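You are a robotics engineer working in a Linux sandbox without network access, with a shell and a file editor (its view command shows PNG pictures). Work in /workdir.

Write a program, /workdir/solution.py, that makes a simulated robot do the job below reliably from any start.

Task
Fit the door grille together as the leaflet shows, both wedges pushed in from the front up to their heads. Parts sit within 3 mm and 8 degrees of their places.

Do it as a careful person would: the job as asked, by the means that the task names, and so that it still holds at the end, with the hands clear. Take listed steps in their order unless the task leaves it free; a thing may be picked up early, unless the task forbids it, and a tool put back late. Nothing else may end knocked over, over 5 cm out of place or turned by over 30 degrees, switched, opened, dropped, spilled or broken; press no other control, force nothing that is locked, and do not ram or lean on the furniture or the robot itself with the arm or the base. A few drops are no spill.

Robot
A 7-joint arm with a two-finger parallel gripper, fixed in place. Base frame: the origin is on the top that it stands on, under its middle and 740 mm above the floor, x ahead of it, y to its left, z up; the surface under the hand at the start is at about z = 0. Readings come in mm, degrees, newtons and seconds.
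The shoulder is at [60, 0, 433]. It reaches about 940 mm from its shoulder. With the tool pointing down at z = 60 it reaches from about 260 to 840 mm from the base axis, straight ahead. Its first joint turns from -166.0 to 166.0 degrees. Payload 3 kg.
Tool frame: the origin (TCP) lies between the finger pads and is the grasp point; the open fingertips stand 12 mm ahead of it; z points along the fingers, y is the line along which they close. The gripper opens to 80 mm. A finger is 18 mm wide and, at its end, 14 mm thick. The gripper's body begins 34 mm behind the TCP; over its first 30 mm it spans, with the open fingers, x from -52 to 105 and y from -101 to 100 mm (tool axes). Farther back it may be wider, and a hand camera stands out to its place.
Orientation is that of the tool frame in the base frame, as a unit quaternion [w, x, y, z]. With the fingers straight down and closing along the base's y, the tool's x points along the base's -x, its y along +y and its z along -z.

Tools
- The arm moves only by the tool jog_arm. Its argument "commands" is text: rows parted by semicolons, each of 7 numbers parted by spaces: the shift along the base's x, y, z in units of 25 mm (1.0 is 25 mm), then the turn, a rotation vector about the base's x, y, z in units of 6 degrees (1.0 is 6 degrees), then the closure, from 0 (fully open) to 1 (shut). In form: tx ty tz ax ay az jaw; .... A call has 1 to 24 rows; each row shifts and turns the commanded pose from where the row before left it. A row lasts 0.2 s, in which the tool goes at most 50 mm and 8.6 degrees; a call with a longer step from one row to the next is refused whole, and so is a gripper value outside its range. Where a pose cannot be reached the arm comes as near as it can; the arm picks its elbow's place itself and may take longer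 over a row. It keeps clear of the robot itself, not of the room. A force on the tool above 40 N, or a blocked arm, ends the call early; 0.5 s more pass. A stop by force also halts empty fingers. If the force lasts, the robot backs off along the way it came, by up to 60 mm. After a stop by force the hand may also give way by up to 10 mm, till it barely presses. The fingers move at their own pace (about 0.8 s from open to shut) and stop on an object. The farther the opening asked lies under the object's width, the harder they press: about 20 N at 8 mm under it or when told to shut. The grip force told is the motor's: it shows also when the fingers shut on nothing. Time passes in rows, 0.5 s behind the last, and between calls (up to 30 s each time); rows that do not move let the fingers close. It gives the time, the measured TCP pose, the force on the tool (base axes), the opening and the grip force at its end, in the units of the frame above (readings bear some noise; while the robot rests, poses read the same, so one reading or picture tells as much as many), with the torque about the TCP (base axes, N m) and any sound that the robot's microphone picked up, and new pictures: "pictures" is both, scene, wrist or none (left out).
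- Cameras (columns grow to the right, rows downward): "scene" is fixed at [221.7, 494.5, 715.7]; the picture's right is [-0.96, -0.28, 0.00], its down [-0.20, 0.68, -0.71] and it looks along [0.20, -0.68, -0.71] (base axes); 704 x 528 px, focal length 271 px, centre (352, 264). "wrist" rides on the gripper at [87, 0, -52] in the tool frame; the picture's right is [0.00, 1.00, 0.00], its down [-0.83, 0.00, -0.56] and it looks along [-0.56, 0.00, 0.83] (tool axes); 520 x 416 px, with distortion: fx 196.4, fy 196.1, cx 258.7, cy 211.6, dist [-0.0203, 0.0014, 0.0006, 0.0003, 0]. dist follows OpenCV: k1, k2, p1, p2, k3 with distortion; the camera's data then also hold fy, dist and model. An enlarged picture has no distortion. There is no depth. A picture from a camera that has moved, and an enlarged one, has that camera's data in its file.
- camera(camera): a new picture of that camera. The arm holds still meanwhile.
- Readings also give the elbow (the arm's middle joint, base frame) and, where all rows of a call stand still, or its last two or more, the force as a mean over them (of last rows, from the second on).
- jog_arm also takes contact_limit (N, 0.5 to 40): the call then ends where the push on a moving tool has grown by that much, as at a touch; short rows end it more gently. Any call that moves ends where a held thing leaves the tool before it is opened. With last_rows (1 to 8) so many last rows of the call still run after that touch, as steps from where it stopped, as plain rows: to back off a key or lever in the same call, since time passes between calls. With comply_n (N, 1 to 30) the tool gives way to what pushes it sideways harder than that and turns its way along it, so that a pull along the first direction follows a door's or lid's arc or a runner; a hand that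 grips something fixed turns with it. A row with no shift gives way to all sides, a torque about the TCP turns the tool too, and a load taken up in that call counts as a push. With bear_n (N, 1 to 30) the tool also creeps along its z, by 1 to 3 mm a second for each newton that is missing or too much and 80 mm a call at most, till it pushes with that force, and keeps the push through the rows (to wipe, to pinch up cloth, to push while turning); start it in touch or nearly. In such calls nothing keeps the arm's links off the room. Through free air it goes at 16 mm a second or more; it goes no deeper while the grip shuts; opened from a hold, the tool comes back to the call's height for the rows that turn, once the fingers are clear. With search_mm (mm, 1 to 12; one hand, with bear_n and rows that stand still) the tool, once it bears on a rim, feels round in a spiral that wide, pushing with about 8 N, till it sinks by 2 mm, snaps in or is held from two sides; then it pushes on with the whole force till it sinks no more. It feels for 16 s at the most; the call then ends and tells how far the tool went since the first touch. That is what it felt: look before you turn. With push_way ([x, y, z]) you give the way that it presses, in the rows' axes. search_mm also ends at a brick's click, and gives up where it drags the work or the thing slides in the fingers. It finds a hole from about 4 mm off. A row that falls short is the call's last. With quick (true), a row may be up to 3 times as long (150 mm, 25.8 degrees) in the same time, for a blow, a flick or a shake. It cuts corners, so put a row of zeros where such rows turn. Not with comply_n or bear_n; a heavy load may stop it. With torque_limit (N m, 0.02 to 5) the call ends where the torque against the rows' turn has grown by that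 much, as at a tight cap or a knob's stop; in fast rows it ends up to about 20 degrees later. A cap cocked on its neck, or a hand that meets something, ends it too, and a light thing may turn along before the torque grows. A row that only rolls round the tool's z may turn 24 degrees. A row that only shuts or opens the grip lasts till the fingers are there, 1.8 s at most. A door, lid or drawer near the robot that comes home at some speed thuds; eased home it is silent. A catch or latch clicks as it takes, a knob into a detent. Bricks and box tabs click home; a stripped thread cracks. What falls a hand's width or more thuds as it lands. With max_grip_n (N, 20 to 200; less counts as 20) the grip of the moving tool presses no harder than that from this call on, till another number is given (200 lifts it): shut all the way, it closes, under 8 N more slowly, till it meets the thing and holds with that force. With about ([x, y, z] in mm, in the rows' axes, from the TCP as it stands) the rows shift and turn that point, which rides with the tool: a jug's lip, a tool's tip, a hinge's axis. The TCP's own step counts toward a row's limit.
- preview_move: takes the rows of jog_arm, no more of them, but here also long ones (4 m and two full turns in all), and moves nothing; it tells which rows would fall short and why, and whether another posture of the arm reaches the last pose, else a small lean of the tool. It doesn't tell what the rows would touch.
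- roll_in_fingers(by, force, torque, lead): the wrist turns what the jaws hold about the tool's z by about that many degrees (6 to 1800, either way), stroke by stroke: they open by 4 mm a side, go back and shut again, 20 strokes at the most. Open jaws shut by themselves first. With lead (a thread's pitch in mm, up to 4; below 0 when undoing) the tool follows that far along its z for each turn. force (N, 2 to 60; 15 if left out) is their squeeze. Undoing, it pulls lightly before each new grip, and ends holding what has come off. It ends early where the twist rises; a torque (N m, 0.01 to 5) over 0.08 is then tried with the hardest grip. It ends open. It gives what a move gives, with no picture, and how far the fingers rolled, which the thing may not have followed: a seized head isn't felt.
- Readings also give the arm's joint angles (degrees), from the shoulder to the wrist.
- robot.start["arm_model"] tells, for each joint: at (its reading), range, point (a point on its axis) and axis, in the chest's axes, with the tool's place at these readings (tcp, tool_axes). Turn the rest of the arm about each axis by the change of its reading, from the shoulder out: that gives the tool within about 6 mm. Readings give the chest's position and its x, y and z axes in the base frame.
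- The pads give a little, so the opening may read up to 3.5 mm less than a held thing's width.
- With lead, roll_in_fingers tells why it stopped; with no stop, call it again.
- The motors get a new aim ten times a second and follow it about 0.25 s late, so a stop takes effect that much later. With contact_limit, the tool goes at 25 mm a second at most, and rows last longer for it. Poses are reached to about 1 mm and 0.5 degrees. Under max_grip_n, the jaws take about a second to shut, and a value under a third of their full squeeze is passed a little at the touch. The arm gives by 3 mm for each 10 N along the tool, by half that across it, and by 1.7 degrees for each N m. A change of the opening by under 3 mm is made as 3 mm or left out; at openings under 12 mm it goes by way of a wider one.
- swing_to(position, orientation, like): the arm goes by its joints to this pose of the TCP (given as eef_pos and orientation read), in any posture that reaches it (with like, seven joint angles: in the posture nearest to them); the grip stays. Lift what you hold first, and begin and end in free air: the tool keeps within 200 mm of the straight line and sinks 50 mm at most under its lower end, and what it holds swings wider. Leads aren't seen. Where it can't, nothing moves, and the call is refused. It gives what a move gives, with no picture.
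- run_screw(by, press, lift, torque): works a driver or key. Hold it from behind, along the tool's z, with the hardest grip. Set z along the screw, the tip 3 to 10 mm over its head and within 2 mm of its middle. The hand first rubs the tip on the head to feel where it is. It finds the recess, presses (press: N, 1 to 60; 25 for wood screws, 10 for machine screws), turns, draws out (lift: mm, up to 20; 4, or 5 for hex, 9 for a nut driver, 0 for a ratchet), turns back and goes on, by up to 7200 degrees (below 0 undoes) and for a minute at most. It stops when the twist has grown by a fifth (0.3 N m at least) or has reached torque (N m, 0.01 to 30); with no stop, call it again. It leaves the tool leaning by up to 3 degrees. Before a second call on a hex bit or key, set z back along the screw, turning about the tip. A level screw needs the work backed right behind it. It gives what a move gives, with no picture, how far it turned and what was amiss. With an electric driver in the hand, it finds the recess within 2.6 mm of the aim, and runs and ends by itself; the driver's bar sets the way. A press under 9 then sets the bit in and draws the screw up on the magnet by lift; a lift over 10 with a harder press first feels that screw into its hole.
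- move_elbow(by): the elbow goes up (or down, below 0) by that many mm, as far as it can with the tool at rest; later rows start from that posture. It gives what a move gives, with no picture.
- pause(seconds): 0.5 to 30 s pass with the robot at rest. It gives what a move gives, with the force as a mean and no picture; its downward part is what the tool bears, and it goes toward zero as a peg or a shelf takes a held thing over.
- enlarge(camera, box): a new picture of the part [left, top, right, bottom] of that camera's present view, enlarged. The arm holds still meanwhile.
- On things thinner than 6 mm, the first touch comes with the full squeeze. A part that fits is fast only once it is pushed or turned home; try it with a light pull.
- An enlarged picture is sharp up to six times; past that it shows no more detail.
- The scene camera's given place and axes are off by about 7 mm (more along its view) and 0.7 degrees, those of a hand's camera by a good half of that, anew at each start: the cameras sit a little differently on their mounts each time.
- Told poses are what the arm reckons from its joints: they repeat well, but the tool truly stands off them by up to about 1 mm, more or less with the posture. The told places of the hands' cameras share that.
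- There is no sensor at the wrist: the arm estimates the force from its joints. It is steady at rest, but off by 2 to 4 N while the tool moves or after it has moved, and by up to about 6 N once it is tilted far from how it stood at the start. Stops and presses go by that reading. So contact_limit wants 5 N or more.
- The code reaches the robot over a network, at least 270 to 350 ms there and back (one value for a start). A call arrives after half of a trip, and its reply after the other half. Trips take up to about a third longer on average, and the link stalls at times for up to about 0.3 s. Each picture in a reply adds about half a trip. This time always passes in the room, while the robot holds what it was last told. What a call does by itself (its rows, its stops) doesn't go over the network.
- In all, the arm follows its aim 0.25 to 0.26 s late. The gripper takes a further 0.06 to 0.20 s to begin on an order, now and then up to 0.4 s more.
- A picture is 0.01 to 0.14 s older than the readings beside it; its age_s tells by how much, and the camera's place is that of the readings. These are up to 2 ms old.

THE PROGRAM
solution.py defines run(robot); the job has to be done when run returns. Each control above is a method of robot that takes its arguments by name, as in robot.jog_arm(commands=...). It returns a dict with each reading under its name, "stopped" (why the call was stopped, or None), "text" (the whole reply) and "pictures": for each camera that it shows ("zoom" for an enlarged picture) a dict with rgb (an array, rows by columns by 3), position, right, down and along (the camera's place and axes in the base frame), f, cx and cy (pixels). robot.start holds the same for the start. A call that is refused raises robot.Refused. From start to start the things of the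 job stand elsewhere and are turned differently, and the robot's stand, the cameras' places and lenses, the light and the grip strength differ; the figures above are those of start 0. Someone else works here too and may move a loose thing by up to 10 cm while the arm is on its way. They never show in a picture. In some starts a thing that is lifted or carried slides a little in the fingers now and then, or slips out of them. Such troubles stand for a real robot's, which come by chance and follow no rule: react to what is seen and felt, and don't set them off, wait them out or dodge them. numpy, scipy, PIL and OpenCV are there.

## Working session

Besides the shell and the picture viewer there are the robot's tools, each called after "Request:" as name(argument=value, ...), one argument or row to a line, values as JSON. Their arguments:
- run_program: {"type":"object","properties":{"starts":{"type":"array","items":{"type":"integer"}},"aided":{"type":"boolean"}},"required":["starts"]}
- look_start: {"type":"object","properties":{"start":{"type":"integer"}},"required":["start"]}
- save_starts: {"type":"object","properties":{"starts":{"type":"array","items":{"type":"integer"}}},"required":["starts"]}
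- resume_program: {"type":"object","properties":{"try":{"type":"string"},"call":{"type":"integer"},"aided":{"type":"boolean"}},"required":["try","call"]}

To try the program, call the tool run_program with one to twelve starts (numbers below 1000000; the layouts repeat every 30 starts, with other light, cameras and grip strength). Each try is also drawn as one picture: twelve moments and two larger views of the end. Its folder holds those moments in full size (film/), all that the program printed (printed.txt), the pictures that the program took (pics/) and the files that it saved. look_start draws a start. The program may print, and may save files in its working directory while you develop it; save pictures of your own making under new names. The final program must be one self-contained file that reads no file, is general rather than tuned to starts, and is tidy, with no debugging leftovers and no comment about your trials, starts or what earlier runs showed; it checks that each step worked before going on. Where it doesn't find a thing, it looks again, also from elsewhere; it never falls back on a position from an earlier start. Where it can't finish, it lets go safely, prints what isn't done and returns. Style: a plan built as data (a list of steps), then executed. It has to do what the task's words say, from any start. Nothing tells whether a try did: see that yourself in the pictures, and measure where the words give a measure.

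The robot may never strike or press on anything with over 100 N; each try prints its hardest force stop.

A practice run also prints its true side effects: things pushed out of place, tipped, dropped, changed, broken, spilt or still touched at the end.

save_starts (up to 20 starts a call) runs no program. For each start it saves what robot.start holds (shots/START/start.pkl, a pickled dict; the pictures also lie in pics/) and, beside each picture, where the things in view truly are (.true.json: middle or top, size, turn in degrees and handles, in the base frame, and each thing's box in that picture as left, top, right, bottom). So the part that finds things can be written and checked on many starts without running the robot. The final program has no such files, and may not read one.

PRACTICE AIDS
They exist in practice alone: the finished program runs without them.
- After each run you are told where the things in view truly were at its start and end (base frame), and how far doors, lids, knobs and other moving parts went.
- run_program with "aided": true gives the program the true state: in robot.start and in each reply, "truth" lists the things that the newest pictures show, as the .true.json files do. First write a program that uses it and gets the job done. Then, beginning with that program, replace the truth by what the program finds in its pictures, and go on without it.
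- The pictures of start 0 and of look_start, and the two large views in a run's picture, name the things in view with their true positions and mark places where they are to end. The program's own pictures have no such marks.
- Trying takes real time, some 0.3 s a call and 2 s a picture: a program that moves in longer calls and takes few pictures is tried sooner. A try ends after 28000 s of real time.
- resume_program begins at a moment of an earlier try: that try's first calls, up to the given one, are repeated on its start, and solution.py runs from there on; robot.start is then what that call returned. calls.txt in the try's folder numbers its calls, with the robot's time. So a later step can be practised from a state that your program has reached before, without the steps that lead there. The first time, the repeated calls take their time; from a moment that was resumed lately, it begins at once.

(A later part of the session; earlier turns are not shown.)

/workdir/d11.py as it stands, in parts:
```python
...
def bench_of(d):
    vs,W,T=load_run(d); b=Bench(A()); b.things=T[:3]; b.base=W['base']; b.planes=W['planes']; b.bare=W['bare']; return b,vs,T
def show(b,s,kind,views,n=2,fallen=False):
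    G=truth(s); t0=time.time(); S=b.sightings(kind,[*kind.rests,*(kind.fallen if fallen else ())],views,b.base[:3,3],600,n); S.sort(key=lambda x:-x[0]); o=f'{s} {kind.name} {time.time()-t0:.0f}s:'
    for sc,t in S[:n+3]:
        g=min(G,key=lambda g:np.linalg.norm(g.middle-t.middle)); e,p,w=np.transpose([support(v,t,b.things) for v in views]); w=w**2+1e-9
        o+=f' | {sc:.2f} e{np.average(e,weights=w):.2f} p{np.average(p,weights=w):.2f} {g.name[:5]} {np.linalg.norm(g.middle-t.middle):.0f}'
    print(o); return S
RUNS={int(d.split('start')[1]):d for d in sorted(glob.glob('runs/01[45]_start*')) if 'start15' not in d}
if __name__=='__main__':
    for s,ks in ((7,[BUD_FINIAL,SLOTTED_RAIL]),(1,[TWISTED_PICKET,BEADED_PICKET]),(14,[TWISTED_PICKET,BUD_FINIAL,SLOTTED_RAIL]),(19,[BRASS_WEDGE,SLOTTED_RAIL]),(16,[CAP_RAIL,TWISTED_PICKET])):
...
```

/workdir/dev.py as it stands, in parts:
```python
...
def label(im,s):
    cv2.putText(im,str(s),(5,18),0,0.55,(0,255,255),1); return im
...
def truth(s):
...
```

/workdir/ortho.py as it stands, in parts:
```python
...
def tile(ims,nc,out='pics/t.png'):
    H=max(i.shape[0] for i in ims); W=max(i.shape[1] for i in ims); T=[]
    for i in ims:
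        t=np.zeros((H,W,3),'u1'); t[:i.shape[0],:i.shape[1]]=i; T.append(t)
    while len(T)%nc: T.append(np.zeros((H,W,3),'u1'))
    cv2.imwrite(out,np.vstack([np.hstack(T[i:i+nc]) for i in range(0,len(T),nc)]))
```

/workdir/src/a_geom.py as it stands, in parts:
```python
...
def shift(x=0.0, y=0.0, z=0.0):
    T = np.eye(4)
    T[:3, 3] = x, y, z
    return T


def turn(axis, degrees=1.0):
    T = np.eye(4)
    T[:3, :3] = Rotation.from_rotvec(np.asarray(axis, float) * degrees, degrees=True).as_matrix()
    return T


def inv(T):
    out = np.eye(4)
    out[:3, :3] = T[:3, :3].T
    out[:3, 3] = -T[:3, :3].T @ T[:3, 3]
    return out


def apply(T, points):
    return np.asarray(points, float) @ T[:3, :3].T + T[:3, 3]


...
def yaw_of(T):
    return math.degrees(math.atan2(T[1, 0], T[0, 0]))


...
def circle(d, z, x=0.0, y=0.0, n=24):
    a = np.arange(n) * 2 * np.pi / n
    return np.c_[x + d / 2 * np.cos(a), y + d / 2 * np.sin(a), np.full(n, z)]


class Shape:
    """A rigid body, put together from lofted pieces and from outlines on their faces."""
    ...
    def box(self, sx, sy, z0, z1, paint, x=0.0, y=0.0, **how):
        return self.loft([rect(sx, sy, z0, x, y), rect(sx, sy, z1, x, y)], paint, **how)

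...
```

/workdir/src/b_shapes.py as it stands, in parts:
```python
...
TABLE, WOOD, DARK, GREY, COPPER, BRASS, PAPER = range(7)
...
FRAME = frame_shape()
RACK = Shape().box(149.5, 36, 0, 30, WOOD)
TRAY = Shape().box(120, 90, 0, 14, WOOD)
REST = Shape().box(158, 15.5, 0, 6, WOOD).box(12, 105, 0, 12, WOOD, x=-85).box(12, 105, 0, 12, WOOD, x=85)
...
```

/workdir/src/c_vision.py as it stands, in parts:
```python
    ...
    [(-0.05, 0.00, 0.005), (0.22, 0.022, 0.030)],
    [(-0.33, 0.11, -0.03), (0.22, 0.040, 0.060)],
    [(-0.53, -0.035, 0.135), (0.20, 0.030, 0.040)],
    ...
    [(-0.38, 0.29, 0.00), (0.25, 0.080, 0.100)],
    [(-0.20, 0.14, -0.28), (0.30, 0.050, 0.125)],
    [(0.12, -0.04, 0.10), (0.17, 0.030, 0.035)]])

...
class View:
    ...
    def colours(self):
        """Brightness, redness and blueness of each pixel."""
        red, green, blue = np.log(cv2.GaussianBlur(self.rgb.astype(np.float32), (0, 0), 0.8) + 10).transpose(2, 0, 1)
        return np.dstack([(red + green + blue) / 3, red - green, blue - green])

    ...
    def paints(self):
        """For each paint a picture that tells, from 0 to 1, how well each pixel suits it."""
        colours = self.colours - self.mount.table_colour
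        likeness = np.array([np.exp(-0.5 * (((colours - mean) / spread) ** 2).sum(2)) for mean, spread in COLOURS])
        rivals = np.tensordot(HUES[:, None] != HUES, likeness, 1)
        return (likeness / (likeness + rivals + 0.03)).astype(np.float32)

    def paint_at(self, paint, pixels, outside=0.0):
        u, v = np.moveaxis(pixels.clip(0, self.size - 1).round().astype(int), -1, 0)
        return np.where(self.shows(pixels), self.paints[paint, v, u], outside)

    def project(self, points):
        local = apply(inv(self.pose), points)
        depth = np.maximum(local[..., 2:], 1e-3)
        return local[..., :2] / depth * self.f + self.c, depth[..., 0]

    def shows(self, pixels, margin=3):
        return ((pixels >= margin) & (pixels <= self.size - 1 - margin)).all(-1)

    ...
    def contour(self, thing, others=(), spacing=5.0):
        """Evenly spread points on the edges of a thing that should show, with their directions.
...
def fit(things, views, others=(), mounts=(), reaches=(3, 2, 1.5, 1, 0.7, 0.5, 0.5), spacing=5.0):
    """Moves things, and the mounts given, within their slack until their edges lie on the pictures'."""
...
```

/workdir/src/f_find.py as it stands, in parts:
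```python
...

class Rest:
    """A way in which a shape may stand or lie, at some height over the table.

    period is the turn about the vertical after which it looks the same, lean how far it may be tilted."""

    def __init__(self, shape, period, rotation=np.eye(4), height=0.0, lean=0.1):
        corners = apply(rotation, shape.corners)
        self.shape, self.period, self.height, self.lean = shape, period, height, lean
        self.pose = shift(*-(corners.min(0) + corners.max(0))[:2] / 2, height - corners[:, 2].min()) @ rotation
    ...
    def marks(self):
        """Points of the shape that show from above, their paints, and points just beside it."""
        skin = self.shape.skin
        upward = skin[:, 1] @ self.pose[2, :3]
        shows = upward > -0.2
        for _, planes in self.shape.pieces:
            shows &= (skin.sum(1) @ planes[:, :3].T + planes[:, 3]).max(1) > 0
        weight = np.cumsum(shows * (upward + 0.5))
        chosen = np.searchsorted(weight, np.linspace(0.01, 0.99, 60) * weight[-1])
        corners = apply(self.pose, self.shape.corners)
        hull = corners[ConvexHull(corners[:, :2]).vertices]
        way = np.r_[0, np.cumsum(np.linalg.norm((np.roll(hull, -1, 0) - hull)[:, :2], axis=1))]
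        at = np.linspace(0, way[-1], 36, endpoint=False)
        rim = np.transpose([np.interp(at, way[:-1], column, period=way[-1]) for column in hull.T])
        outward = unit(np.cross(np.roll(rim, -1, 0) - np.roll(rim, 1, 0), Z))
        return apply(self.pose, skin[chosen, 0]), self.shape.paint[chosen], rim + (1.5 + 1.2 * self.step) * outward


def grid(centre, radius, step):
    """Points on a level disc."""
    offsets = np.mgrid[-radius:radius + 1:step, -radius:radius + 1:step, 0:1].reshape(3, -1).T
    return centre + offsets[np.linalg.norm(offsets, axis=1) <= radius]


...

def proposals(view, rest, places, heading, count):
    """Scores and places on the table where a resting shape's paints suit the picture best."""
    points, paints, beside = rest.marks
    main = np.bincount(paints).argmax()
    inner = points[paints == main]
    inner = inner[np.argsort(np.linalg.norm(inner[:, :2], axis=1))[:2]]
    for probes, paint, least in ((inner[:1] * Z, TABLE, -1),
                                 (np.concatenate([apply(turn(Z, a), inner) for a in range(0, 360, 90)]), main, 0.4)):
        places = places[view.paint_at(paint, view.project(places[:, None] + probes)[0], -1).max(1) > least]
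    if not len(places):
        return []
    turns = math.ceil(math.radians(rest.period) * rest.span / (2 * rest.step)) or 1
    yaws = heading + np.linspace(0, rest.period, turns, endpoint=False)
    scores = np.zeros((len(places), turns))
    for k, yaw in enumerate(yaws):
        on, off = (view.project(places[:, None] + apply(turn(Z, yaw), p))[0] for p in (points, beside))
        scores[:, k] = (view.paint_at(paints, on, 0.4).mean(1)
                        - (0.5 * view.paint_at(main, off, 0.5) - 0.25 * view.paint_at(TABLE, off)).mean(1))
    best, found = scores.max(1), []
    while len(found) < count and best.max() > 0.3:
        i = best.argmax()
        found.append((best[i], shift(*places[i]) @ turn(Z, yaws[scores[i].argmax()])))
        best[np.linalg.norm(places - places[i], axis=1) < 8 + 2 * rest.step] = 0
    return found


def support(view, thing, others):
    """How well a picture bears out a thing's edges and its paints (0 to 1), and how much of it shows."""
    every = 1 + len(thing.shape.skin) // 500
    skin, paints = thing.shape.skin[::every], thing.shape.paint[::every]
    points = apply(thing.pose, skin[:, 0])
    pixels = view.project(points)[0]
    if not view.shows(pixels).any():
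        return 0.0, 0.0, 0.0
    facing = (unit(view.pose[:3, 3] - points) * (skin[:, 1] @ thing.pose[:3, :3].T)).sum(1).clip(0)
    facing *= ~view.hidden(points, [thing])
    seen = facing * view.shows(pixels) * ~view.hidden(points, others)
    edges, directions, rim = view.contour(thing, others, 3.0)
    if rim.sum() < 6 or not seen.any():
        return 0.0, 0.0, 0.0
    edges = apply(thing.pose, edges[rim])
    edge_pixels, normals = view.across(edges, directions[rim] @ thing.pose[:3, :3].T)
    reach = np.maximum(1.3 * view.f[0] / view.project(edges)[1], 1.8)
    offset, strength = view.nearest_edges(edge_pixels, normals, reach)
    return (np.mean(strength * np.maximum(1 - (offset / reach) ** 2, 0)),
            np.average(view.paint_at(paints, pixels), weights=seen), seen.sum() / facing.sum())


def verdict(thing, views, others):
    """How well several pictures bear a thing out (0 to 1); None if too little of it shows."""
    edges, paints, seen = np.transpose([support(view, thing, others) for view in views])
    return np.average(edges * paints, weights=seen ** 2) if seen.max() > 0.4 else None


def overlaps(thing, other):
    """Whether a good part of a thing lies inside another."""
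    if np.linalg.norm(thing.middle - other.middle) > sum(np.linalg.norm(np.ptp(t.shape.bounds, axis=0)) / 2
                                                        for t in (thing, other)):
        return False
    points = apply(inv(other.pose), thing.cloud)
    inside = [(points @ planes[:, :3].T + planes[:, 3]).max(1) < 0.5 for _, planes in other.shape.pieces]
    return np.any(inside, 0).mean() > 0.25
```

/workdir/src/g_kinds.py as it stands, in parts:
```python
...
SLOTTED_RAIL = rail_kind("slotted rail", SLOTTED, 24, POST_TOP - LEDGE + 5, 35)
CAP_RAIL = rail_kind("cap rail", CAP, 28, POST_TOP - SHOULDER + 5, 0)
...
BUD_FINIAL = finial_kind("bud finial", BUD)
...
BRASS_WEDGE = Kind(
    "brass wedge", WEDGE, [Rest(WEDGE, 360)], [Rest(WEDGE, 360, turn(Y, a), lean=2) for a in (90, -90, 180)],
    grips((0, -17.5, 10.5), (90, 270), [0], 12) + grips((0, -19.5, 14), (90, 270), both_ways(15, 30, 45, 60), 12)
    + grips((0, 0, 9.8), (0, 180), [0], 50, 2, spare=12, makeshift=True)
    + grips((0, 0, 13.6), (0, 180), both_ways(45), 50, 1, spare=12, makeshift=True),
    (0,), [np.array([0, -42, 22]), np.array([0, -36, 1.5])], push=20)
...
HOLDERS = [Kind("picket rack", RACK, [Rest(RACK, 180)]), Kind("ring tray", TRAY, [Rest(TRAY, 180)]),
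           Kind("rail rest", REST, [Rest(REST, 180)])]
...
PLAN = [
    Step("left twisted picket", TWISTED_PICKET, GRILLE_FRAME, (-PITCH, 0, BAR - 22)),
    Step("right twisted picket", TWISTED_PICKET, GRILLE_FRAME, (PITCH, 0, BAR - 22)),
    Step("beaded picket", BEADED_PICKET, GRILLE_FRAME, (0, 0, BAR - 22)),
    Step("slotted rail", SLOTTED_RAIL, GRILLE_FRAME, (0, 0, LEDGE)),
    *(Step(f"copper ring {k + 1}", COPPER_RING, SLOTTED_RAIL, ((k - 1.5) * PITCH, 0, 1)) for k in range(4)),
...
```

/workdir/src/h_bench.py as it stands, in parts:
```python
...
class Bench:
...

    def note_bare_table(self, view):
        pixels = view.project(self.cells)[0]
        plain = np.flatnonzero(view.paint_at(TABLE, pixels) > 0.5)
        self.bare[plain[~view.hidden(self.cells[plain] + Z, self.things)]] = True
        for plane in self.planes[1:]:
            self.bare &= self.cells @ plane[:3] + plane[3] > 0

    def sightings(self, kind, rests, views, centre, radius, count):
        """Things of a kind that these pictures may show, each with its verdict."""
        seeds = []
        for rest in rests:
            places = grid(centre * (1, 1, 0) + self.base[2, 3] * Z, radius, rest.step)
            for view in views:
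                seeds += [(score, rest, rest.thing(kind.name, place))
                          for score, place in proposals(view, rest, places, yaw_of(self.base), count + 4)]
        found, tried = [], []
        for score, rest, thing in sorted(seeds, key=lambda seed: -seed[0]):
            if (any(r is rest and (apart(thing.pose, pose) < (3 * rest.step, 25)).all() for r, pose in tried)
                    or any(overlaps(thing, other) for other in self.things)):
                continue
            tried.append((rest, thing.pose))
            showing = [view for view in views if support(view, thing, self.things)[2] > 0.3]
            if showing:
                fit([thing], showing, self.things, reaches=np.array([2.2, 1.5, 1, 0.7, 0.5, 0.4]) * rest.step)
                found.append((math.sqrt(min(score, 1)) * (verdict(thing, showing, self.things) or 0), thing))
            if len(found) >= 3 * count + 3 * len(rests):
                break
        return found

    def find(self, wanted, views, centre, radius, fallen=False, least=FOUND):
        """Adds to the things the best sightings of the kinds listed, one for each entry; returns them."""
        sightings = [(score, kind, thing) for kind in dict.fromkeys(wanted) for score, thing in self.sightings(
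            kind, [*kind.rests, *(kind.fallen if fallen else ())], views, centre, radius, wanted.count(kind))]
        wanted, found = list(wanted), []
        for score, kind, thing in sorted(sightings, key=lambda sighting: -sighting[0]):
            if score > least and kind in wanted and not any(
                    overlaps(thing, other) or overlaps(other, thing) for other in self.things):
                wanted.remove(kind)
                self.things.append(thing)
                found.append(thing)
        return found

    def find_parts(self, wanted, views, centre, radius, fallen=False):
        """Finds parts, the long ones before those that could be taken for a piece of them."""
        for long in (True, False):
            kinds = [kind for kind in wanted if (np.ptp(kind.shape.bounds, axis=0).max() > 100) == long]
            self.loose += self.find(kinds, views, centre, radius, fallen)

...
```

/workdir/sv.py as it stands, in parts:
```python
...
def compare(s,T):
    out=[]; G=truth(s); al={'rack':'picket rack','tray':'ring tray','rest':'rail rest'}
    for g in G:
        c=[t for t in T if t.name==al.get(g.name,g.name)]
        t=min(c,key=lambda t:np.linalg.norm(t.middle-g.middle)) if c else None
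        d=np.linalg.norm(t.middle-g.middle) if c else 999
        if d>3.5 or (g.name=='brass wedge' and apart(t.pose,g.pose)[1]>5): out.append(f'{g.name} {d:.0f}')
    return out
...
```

View /workdir/pics/t.png

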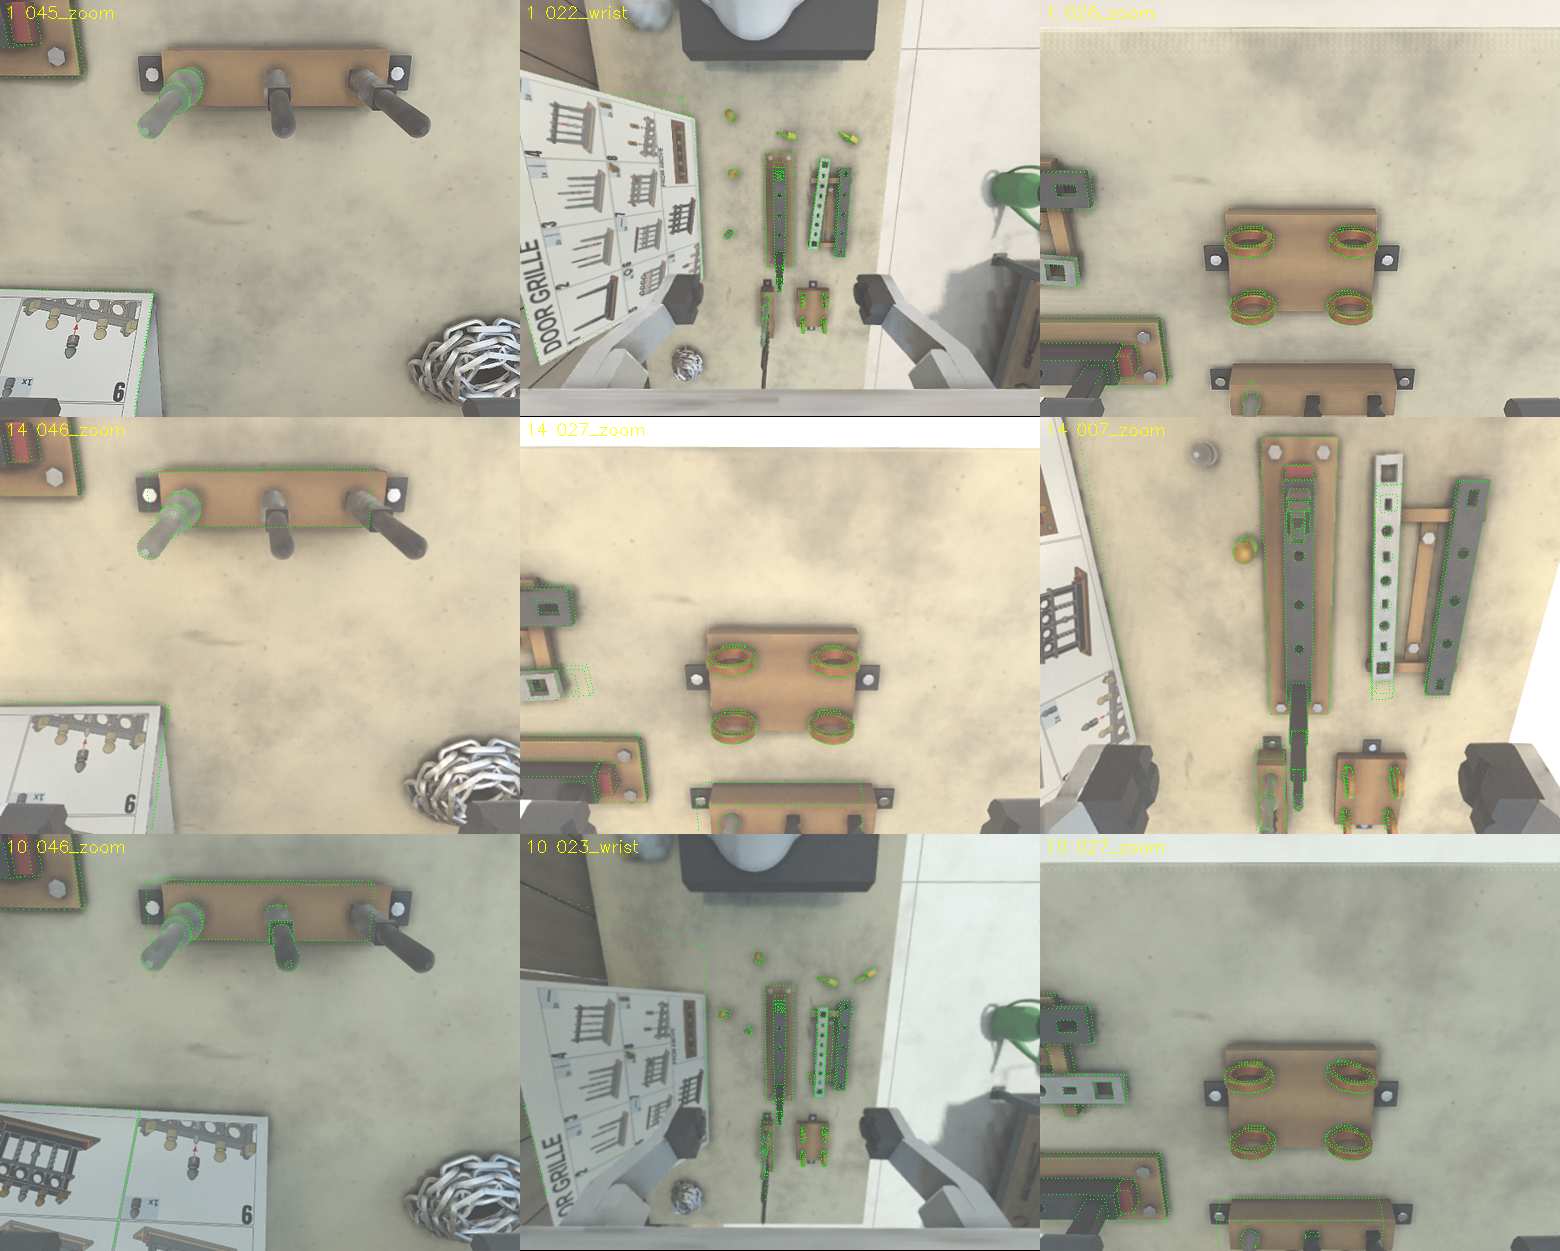

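```bash
cd /workdir && python - <<'EOF'
s=open('src/c_vision.py').read()
s=s.replace('''        colours = self.colours - self.mount.table_colour
''','''        colours = self.colours - self.mount.table_colour
        table = (np.abs(colours) < (0.4, 0.025, 0.035)).all(2)
        if table.mean() > 0.1:
            colours[..., 0] -= np.median(colours[table, 0])
''')
s=s.replace("[(-0.33, 0.11, -0.03), (0.22, 0.040, 0.060)]","[(-0.29, 0.115, -0.045), (0.22, 0.040, 0.060)]")
s=s.replace('''    def paint_at(self, paint, pixels, outside=0.0):
        u, v = np.moveaxis(pixels.clip(0, self.size - 1).round().astype(int), -1, 0)
        return np.where(self.shows(pixels), self.paints[paint, v, u], outside)

''','''    def index(self, points):
        """Row and column of the pixel that shows each point; those out of sight get the picture's border."""
        camera = np.c_[np.diag([*self.f, 0])[:, :2], [*self.c + 0.5, 1]] @ inv(self.pose)[:3]
        u, v, depth = np.tensordot(camera[:, :3].astype(np.float32), points.astype(np.float32), (1, -1)) + (
            camera[:, 3].astype(np.float32).reshape(3, *[1] * (points.ndim - 1)))
        depth = depth.clip(1e-3)
        return (v / depth).clip(0, self.size[1] - 1).astype(int), (u / depth).clip(0, self.size[0] - 1).astype(int)

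    def unexplained(self, things):
        """A mask of the pixels that show none of these things, without the picture's border."""
        mask = np.pad(np.ones(self.size[::-1] - 4, np.uint8), 2)
        for thing in [*things, *self.hand]:
            for corners, _ in thing.shape.pieces:
                pixels, depth = self.project(apply(thing.pose, corners))
                if depth.min() > 5:
                    cv2.fillConvexPoly(mask, cv2.convexHull(pixels.round().astype(np.int32)), 0)
        return mask.astype(np.float32)

''')
open('src/c_vision.py','w').write(s)

s=open('src/f_find.py').read()
a=s.index('def proposals'); b=s.index('def support')
s=s[:a]+'''def proposals(views, things, rest, places, heading, count):
    """Scores and places on the table where a resting shape's paints suit what the things leave unexplained."""
    points, paints, beside = rest.marks
    main = np.bincount(paints).argmax()
    masks = [view.unexplained(things) for view in views]
    probes = points[paints == main]
    probes = probes[np.argsort(np.linalg.norm(probes[:, :2], axis=1))[:2]]
    probes = np.concatenate([apply(turn(Z, yaw), probes) for yaw in range(0, 360, 90)])
    seen, suits = np.zeros((2, len(views), len(places)))
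    for k, (view, mask) in enumerate(zip(views, masks)):
        near = view.shows(view.project(places + Z * probes[0, 2])[0], -40)
        at = view.index(places[near, None] + probes)
        seen[k, near], suits[k, near] = mask[at].max(1), (view.paints[main] * mask)[at].max(1)
    keep = suits.sum(0) > 0.35 * seen.sum(0)
    places, seen = places[keep], seen[:, keep] > 0
    turns = math.ceil(math.radians(rest.period) * rest.span / (2 * rest.step)) or 1
    yaws = heading + np.linspace(0, rest.period, turns, endpoint=False)
    sums = np.zeros((4, len(places), turns))
    for view, mask, near in zip(views, masks, seen):
        inside, outside = view.paints * mask, (0.25 * view.paints[TABLE] - 0.5 * view.paints[main]) * mask
        for k, yaw in enumerate(yaws):
            on, off = (view.index(places[near, None] + apply(turn(Z, yaw), p)) for p in (points, beside))
            sums[:, near, k] += [values.mean(1) for values in (inside[(paints, *on)], mask[on], outside[off], mask[off])]
    scores = sums[0] / (sums[1] + 0.15) + sums[2] / (sums[3] + 0.15)
    best, found = scores.max(1), []
    while len(found) < count and best.max(initial=0) > 0.25:
        i = best.argmax()
        found.append((best[i], shift(*places[i]) @ turn(Z, yaws[scores[i].argmax()])))
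        best[np.linalg.norm(places - places[i], axis=1) < 6 + 1.5 * rest.step] = 0
    return found


'''+s[b:]
s=s.replace("np.average(view.paint_at(paints, pixels), weights=seen)","np.average(view.paints[(paints, *view.index(points))], weights=seen)")
s=s.replace("np.linspace(0.01, 0.99, 60)","np.linspace(0.005, 0.995, 80)")
open('src/f_find.py','w').write(s)

s=open('src/h_bench.py').read()
a=s.index('    def note_bare_table'); b=s.index('    def find(self')
s=s[:a]+'''    def note_bare_table(self, view):
        self.bare |= (view.paints[TABLE] * view.unexplained(self.things))[view.index(self.cells)] > 0.5
        for plane in self.planes[1:]:
            self.bare &= self.cells @ plane[:3] + plane[3] > 0

    def places(self, centre, radius, step):
        """Points of the table top around a centre, as far as its extent is known."""
        places = grid(np.r_[centre[:2], self.base[2, 3]], radius, step)
        if not self.bare.any():
            return places
        bare = self.cells[self.bare, :2]
        solid = cKDTree(bare).query_ball_point(bare, 25, return_length=True) > 18
        sides = ConvexHull(bare[solid]).equations
        return places[(places[:, :2] @ sides[:, :2].T + sides[:, 2]).max(1) < 20]

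    def sightings(self, kind, rests, views, centre, radius, count):
        """Things of a kind that these pictures may show, each with its verdict."""
        found = []
        for rest in rests:
            places = self.places(centre, radius, rest.step)
            for score, place in proposals(views, self.things, rest, places, yaw_of(self.base), 2 * count + 3):
                thing = rest.thing(kind.name, place)
                showing = [view for view in views if support(view, thing, self.things)[2] > 0.3]
                if showing and not any(overlaps(thing, other) for other in self.things):
                    fit([thing], showing, self.things, reaches=np.array([2.2, 1.5, 1, 0.7, 0.5, 0.4]) * rest.step)
                    found.append((min(score, 1) * (verdict(thing, showing, self.things) or 0), thing))
        return found

'''+s[b:]
open('src/h_bench.py','w').write(s)
s=open('src/b_shapes.py').read()
s=s.replace("RACK = Shape().box(149.5, 36, 0, 30, WOOD)","RACK = Shape().box(149.5, 36, 0, 30, WOOD).box(190, 22, 0, 3, DARK)")
s=s.replace("TRAY = Shape().box(120, 90, 0, 14, WOOD)","TRAY = Shape().box(120, 90, 0, 14, WOOD).box(160, 22, 0, 3, DARK)")
open('src/b_shapes.py','w').write(s)
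s=open('d11.py').read()
s=s[:s.index("    ims=[]")].replace("vs[6:])","vs[1:5]+vs[6:])")
open('d11.py','w').write(s)
EOF
python d11.py
```

```text
7 bud finial 1s: | 0.23 e0.42 p0.79 bud f 3 | 0.13 e0.22 p0.81 ball  236 | 0.05 e0.11 p0.79 brass 203 | 0.05 e0.12 p0.63 brass 138 | 0.04 e0.09 p0.64 brass 147
7 slotted rail 5s: | 0.51 e0.61 p0.86 slott 26 | 0.50 e0.63 p0.86 slott 2 | 0.46 e0.64 p0.89 cap r 2 | 0.45 e0.56 p0.84 slott 40 | 0.40 e0.54 p0.82 slott 51
1 twisted picket 1s: | 0.31 e0.77 p0.66 twist 1 | 0.30 e0.74 p0.73 twist 2 | 0.21 e0.52 p0.65 beade 1 | 0.05 e0.14 p0.36 cap r 80 | 0.04 e0.12 p0.41 cap r 103
1 beaded picket 0s: | 0.37 e0.65 p0.81 beade 1 | 0.08 e0.15 p0.87 ball  189 | 0.07 e0.12 p0.90 ball  194 | 0.07 e0.12 p0.90 ball  198 | 0.00 e0.13 p0.91 ball  205
14 twisted picket 1s: | 0.35 e0.68 p0.86 twist 3 | 0.34 e0.72 p0.82 twist 2 | 0.02 e0.13 p0.18 cap r 92 | 0.02 e0.12 p0.23 cap r 96 | 0.02 e0.11 p0.22 cap r 94
14 bud finial 1s: | 0.27 e0.48 p0.75 bud f 4 | 0.15 e0.29 p0.86 ball  311 | 0.15 e0.32 p0.57 rack 65 | 0.10 e0.17 p0.81 brass 70 | 0.09 e0.19 p0.77 ball  293
14 slotted rail 6s: | 0.69 e0.83 p0.90 slott 2 | 0.60 e0.76 p0.89 slott 14 | 0.59 e0.71 p0.89 slott 25 | 0.57 e0.73 p0.87 slott 25 | 0.50 e0.66 p0.86 slott 39
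19 brass wedge 1s: | 0.28 e0.59 p0.66 brass 1 | 0.13 e0.40 p0.56 brass 8 | 0.08 e0.28 p0.49 brass 28 | 0.07 e0.25 p0.49 brass 21 | 0.06 e0.28 p0.45 brass 30
19 slotted rail 7s: | 0.48 e0.71 p0.89 slott 2 | 0.42 e0.67 p0.88 slott 26 | 0.40 e0.62 p0.89 slott 13 | 0.38 e0.59 p0.87 slott 24 | 0.19 e0.28 p0.88 slott 9
16 cap rail 7s: | 0.44 e0.55 p0.86 slott 3 | 0.36 e0.48 p0.84 slott 23 | 0.35 e0.39 p0.95 cap r 6 | 0.30 e0.36 p0.95 cap r 15 | 0.30 e0.42 p0.81 slott 38
16 twisted picket 1s: | 0.42 e0.72 p0.83 twist 2 | 0.38 e0.68 p0.87 twist 4 | 0.02 e0.10 p0.22 slott 106 | 0.01 e0.22 p0.07 bud f 107 | 0.01 e0.07 p0.16 beade 148
```

```bash
cd /workdir && cat >> sv.py <<'EOF'
def crops(vs,t,others,n=4,size=260,gain=1.2,tag=''):
    out=[]
    for v in sorted(vs,key=lambda v:-support(v,t,others)[2]*v.f[0]/v.project(t.middle)[1])[:n]:
        px=v.project(t.corners)[0]; c=(px.min(0)+px.max(0))/2; h=np.ptp(px,axis=0).max()/2*1.15+6; sc=size/2/h
        M=np.array([[sc,0,size/2-sc*c[0]],[0,sc,size/2-sc*c[1]]]); im=cv2.warpAffine(np.clip(255*(v.rgb[:,:,::-1]/255.*gain)**0.8,0,255).astype('u1'),M,(size,size),flags=cv2.INTER_CUBIC)
        P,D,r=v.contour(t,others,4/sc)
        for p in v.project(apply(t.pose,P))[0]@M[:,:2].T+M[:,2]:
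            if 0<=p.min() and p.max()<size-1: im[int(round(p[1])),int(round(p[0]))]=(0,255,0)
        out.append(label(im,f'{tag} {v.name[:3]} '+' '.join('%.2f'%x for x in support(v,t,others))))
    return out
EOF
python - <<'EOF'
s=open('/workdir/sv.py').read()
a=s.index("if __name__"); b=s.index("def crops")
open('/workdir/sv.py','w').write(s[:a]+s[b:]+s[a:b])
EOF
cat > d12.py <<'EOF'
from d11 import *
ims=[]
for s,k,i in ((7,BUD_FINIAL,0),(14,BUD_FINIAL,0),(19,BRASS_WEDGE,1),(7,SLOTTED_RAIL,1),(16,CAP_RAIL,2)):
    b,vs,T=bench_of(RUNS[s]); V=vs[1:5]+vs[6:]; S=show(b,s,k,V); ims+=crops(V,S[i][1],b.things,5,300,tag=s)
tile(ims,5)
EOF
python d12.py >/dev/null
```

```text
(no output)
```

View /workdir/pics/t.png

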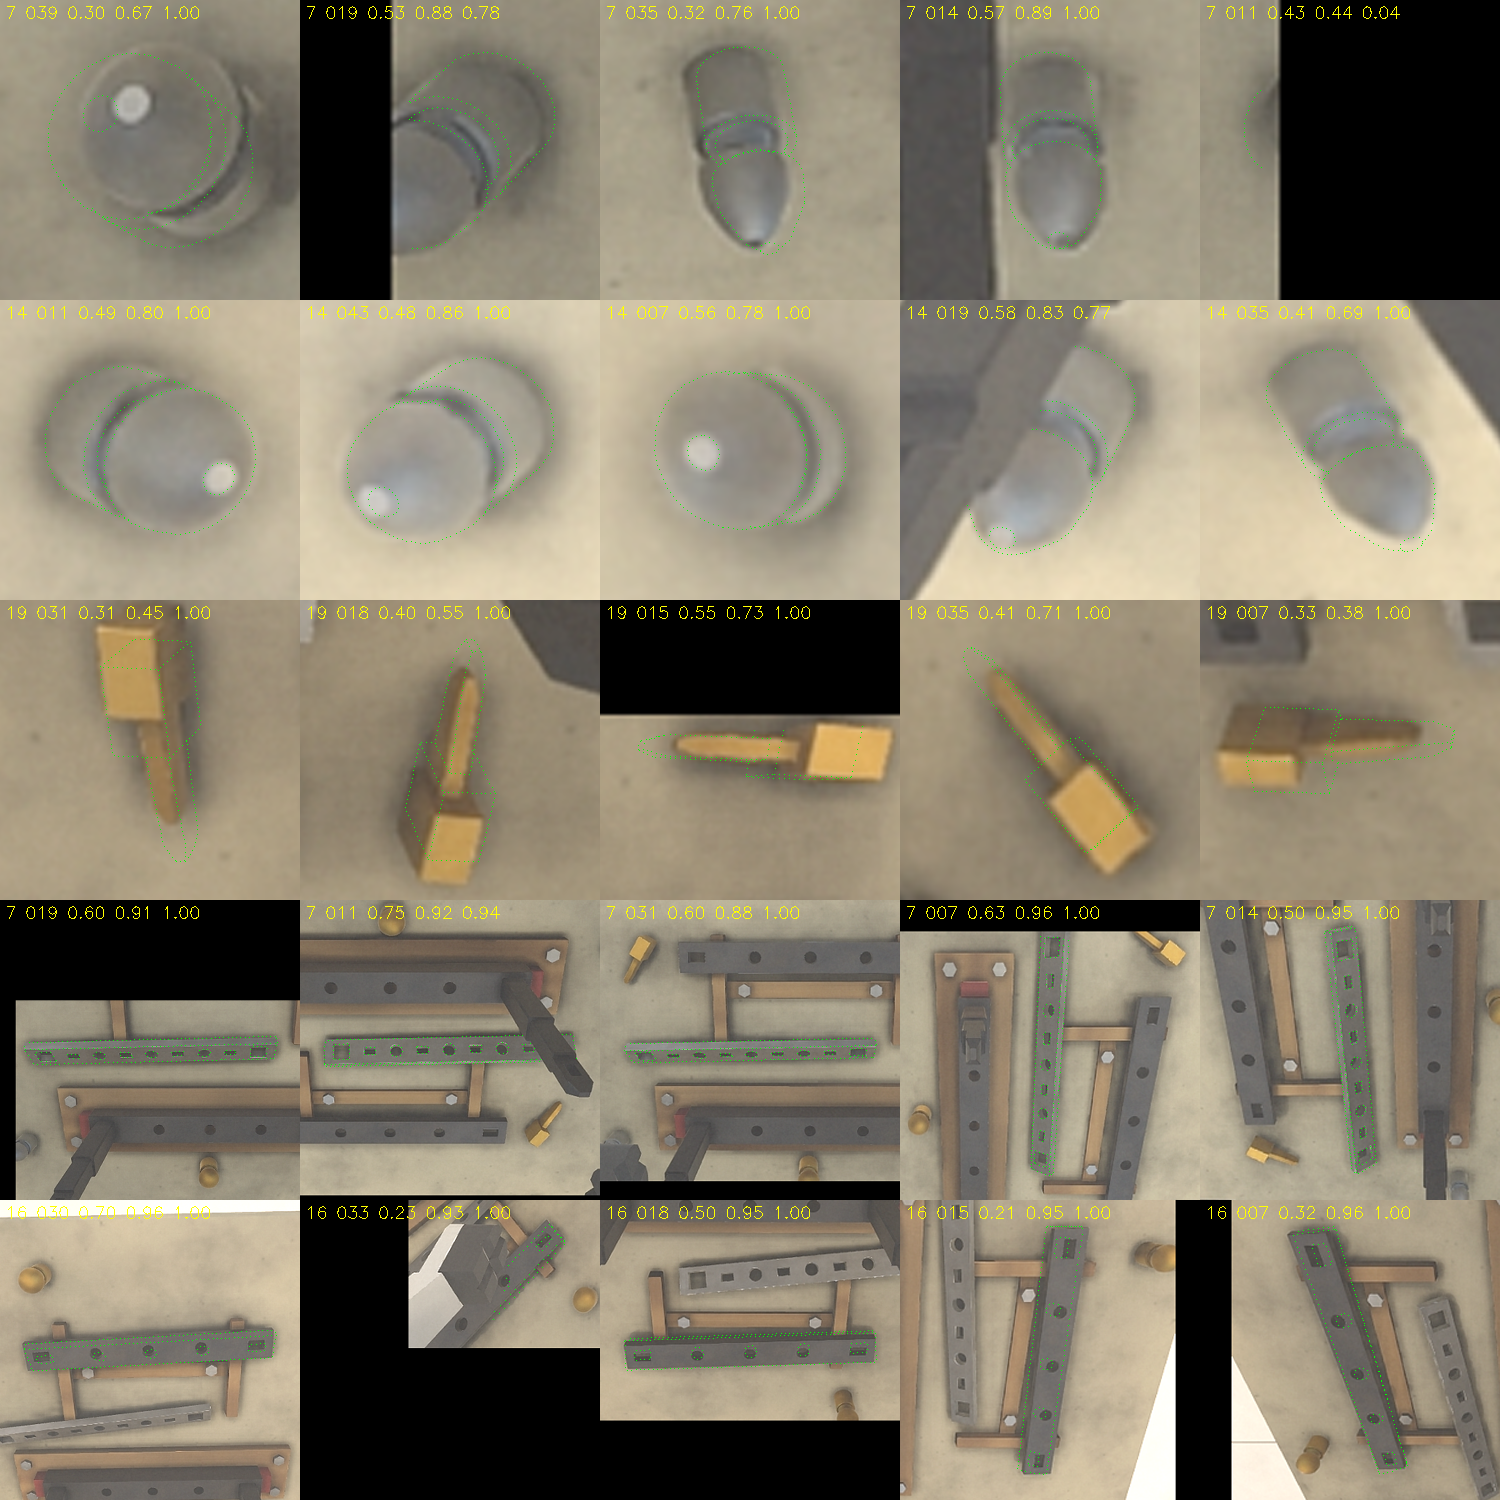

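```bash
cd /workdir && python - <<'EOF'
s=open('src/c_vision.py').read()
s=s.replace('''            colours[..., 0] -= np.median(colours[table, 0])
''','''            colours[..., 0] -= np.median(colours[table, 0])
        colours = colours.clip((-0.7, -1, -0.32), (1, 0.3, 1)).astype(np.float32)
''')
s=s.replace("[(-0.20, 0.14, -0.28), (0.30, 0.050, 0.125)]])","XX").replace("[(-0.20, 0.14, -0.28), (0.30, 0.050, 0.125)]","[(-0.15, 0.14, -0.27), (0.35, 0.050, 0.105)]")
s=s.replace("(0.12, -0.04, 0.10), (0.17, 0.030, 0.035)]])","(0.12, -0.04, 0.10), (0.17, 0.030, 0.035)]], np.float32)")
open('src/c_vision.py','w').write(s)
s=open('src/f_find.py').read()
s=s.replace('''    return (np.mean(strength * np.maximum(1 - (offset / reach) ** 2, 0)),
            np.average(''','''    borne = strength * np.maximum(1 - (offset / reach) ** 2, 0)
    facing_each_way = (normals @ circle(2, 0, n=24)[:12, :2].T) ** 4
    weakest = ((borne @ facing_each_way + 2 * borne.mean()) / (facing_each_way.sum(0) + 2)).min()
    return ((borne.mean() + weakest) / 2,
            np.average(''')
s=s.replace('''def overlaps(''','''def settle(thing, views, others, reach, hops=()):
    """Fits a thing, also from starts some hops aside (in the axes of its pivot); returns the best verdict."""
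    def attempt(pose, reaches):
        trial = replace(thing, pose=pose)
        fit([trial], views, others, reaches=reaches)
        return verdict(trial, views, others) or 0.0, trial.pose

    score, thing.pose = attempt(thing.pose, np.geomspace(reach, 1, 5))
    for _ in range(3):
        trials = [attempt(thing.pose @ thing.pivot @ hop @ inv(thing.pivot), (2, 1.4, 1)) for hop in hops]
        better, pose = max(trials, key=lambda trial: trial[0], default=(0, None))
        if better < score + 0.01:
            break
        score, thing.pose = better, pose
    return score


def overlaps(''')
s=s.replace('''class Rest:''','''HOPS = [shift(*3 * sign * axis) for axis in (X, Y) for sign in (1, -1)]


class Rest:''')
open('src/f_find.py','w').write(s)
s=open('src/h_bench.py').read()
a=s.index('    def sightings'); b=s.index('    def find(self')
s=s[:a]+'''    def sightings(self, kind, rests, views, centre, radius, count):
        """Things of a kind that these pictures may show, each with its score."""
        rough = []
        for rest in rests:
            places = self.places(centre, radius, rest.step)
            for paint, place in proposals(views, self.things, rest, places, yaw_of(self.base), 2 * count + 3):
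                thing = rest.thing(kind.name, place)
                showing = [view for view in views if support(view, thing, self.things)[2] > 0.3]
                if showing and not any(overlaps(thing, other) for other in self.things):
                    weight = min(paint, 1) ** 0.5
                    rough.append((weight * settle(thing, showing, self.things, 1.6 * rest.step), weight, thing, showing))
        rough.sort(key=lambda entry: -entry[0])
        return [(weight * settle(thing, showing, self.things, 1.5, HOPS), thing)
                for score, weight, thing, showing in rough[:count + 2] if score > 0.05]

'''+s[b:]
open('src/h_bench.py','w').write(s)
EOF
cat > d13.py <<'EOF'
from d11 import *
for s in map(int,sys.argv[1:]):
    b,vs,T=bench_of(RUNS[s]); V=vs[1:5]+vs[6:]; G=truth(s); sight=b.sightings; log=[]
    def sg(kind,*a):
        r=sight(kind,*a); log.extend((sc,t) for sc,t in r); return r
    b.sightings=sg; t0=time.time()
    b.find_parts([p.kind for p in PLAN],V,b.base[:3,3],600); b.find(HOLDERS,V,b.base[:3,3],600,least=.1)
    acc={}; rej={}
    for sc,t in log:
        if t in b.things: acc.setdefault(t.name[:6],[]).append(sc)
        elif not any(overlaps(t,o) or overlaps(o,t) for o in b.things): rej[t.name[:6]]=max(rej.get(t.name[:6],0),sc)
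    print(s,'%.0fs'%(time.time()-t0),compare(s,b.things),'\n   ',' '.join(f'{k} {min(v):.2f}/{rej.get(k,0):.2f}' for k,v in acc.items()),{k:round(v,2) for k,v in rej.items() if k not in acc},flush=True)
EOF
sed -i 's/if d>3.5 or/if d>4.5 or/' sv.py
export OMP_NUM_THREADS=1 OPENBLAS_NUM_THREADS=1; (python d13.py 7 1 14 19 > a.txt & python d13.py 16 6 10 13 >b.txt; wait); cat a.txt b.txt
```

```text
7 25s ['ball finial 294'] 
    twiste 0.46/0.06 beaded 0.45/0.10 slotte 0.50/0.00 cap ra 0.54/0.00 copper 0.43/0.00 brass  0.37/0.00 ball f 0.44/0.23 bud fi 0.31/0.13 picket 0.27/0.00 ring t 0.32/0.00 rail r 0.25/0.00 {}
1 24s ['tray 999', 'slotted rail 7'] 
    twiste 0.37/0.00 beaded 0.39/0.08 slotte 0.46/0.00 cap ra 0.60/0.00 copper 0.42/0.00 brass  0.40/0.00 ball f 0.53/0.00 bud fi 0.41/0.07 picket 0.26/0.09 rail r 0.18/0.00 {}
14 27s ['tray 999', 'brass wedge 138'] 
    twiste 0.42/0.00 beaded 0.28/0.00 slotte 0.65/0.00 cap ra 0.52/0.00 copper 0.34/0.00 brass  0.36/0.00 ball f 0.35/0.00 bud fi 0.28/0.14 picket 0.29/0.00 rail r 0.16/0.00 {}
19 30s ['tray 14', 'ball finial 453', 'copper ring 59', 'brass wedge 148', 'leaflet 29'] 
    twiste 0.44/0.00 beaded 0.41/0.00 slotte 0.49/0.00 cap ra 0.42/0.00 copper 0.30/0.22 brass  0.29/0.12 ball f 0.28/0.20 bud fi 0.35/0.12 picket 0.33/0.00 ring t 0.19/0.00 rail r 0.26/0.00 {}
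16 29s ['rack 5', 'tray 5', 'ball finial 999', 'ball finial 999', 'copper ring 79', 'copper ring 77', 'cap rail 5', 'brass wedge 999', 'brass wedge 999'] 
    twiste 0.43/0.00 beaded 0.39/0.00 slotte 0.56/0.00 cap ra 0.33/0.00 copper 0.34/0.20 bud fi 0.36/0.14 picket 0.23/0.00 ring t 0.23/0.00 rail r 0.19/0.00 {'brass ': np.float64(0.21), 'ball f': np.float64(0.19)}
6 25s ['rack 5'] 
    twiste 0.47/0.07 beaded 0.45/0.13 slotte 0.41/0.00 cap ra 0.63/0.00 copper 0.41/0.00 brass  0.35/0.00 ball f 0.42/0.12 bud fi 0.49/0.18 picket 0.21/0.00 ring t 0.24/0.00 rail r 0.20/0.00 {}
10 26s ['copper ring 62', 'leaflet 111'] 
    twiste 0.35/0.00 beaded 0.39/0.10 slotte 0.65/0.44 cap ra 0.53/0.00 copper 0.27/0.26 brass  0.41/0.00 ball f 0.41/0.00 bud fi 0.38/0.17 picket 0.36/0.00 ring t 0.24/0.00 rail r 0.30/0.00 {}
13 26s ['ball finial 122', 'beaded picket 999', 'copper ring 61'] 
    twiste 0.38/0.22 slotte 0.62/0.00 cap ra 0.49/0.00 copper 0.28/0.22 brass  0.37/0.00 ball f 0.37/0.24 bud fi 0.37/0.14 picket 0.26/0.00 ring t 0.22/0.00 rail r 0.20/0.00 {'beaded': np.float64(0.26)}
```

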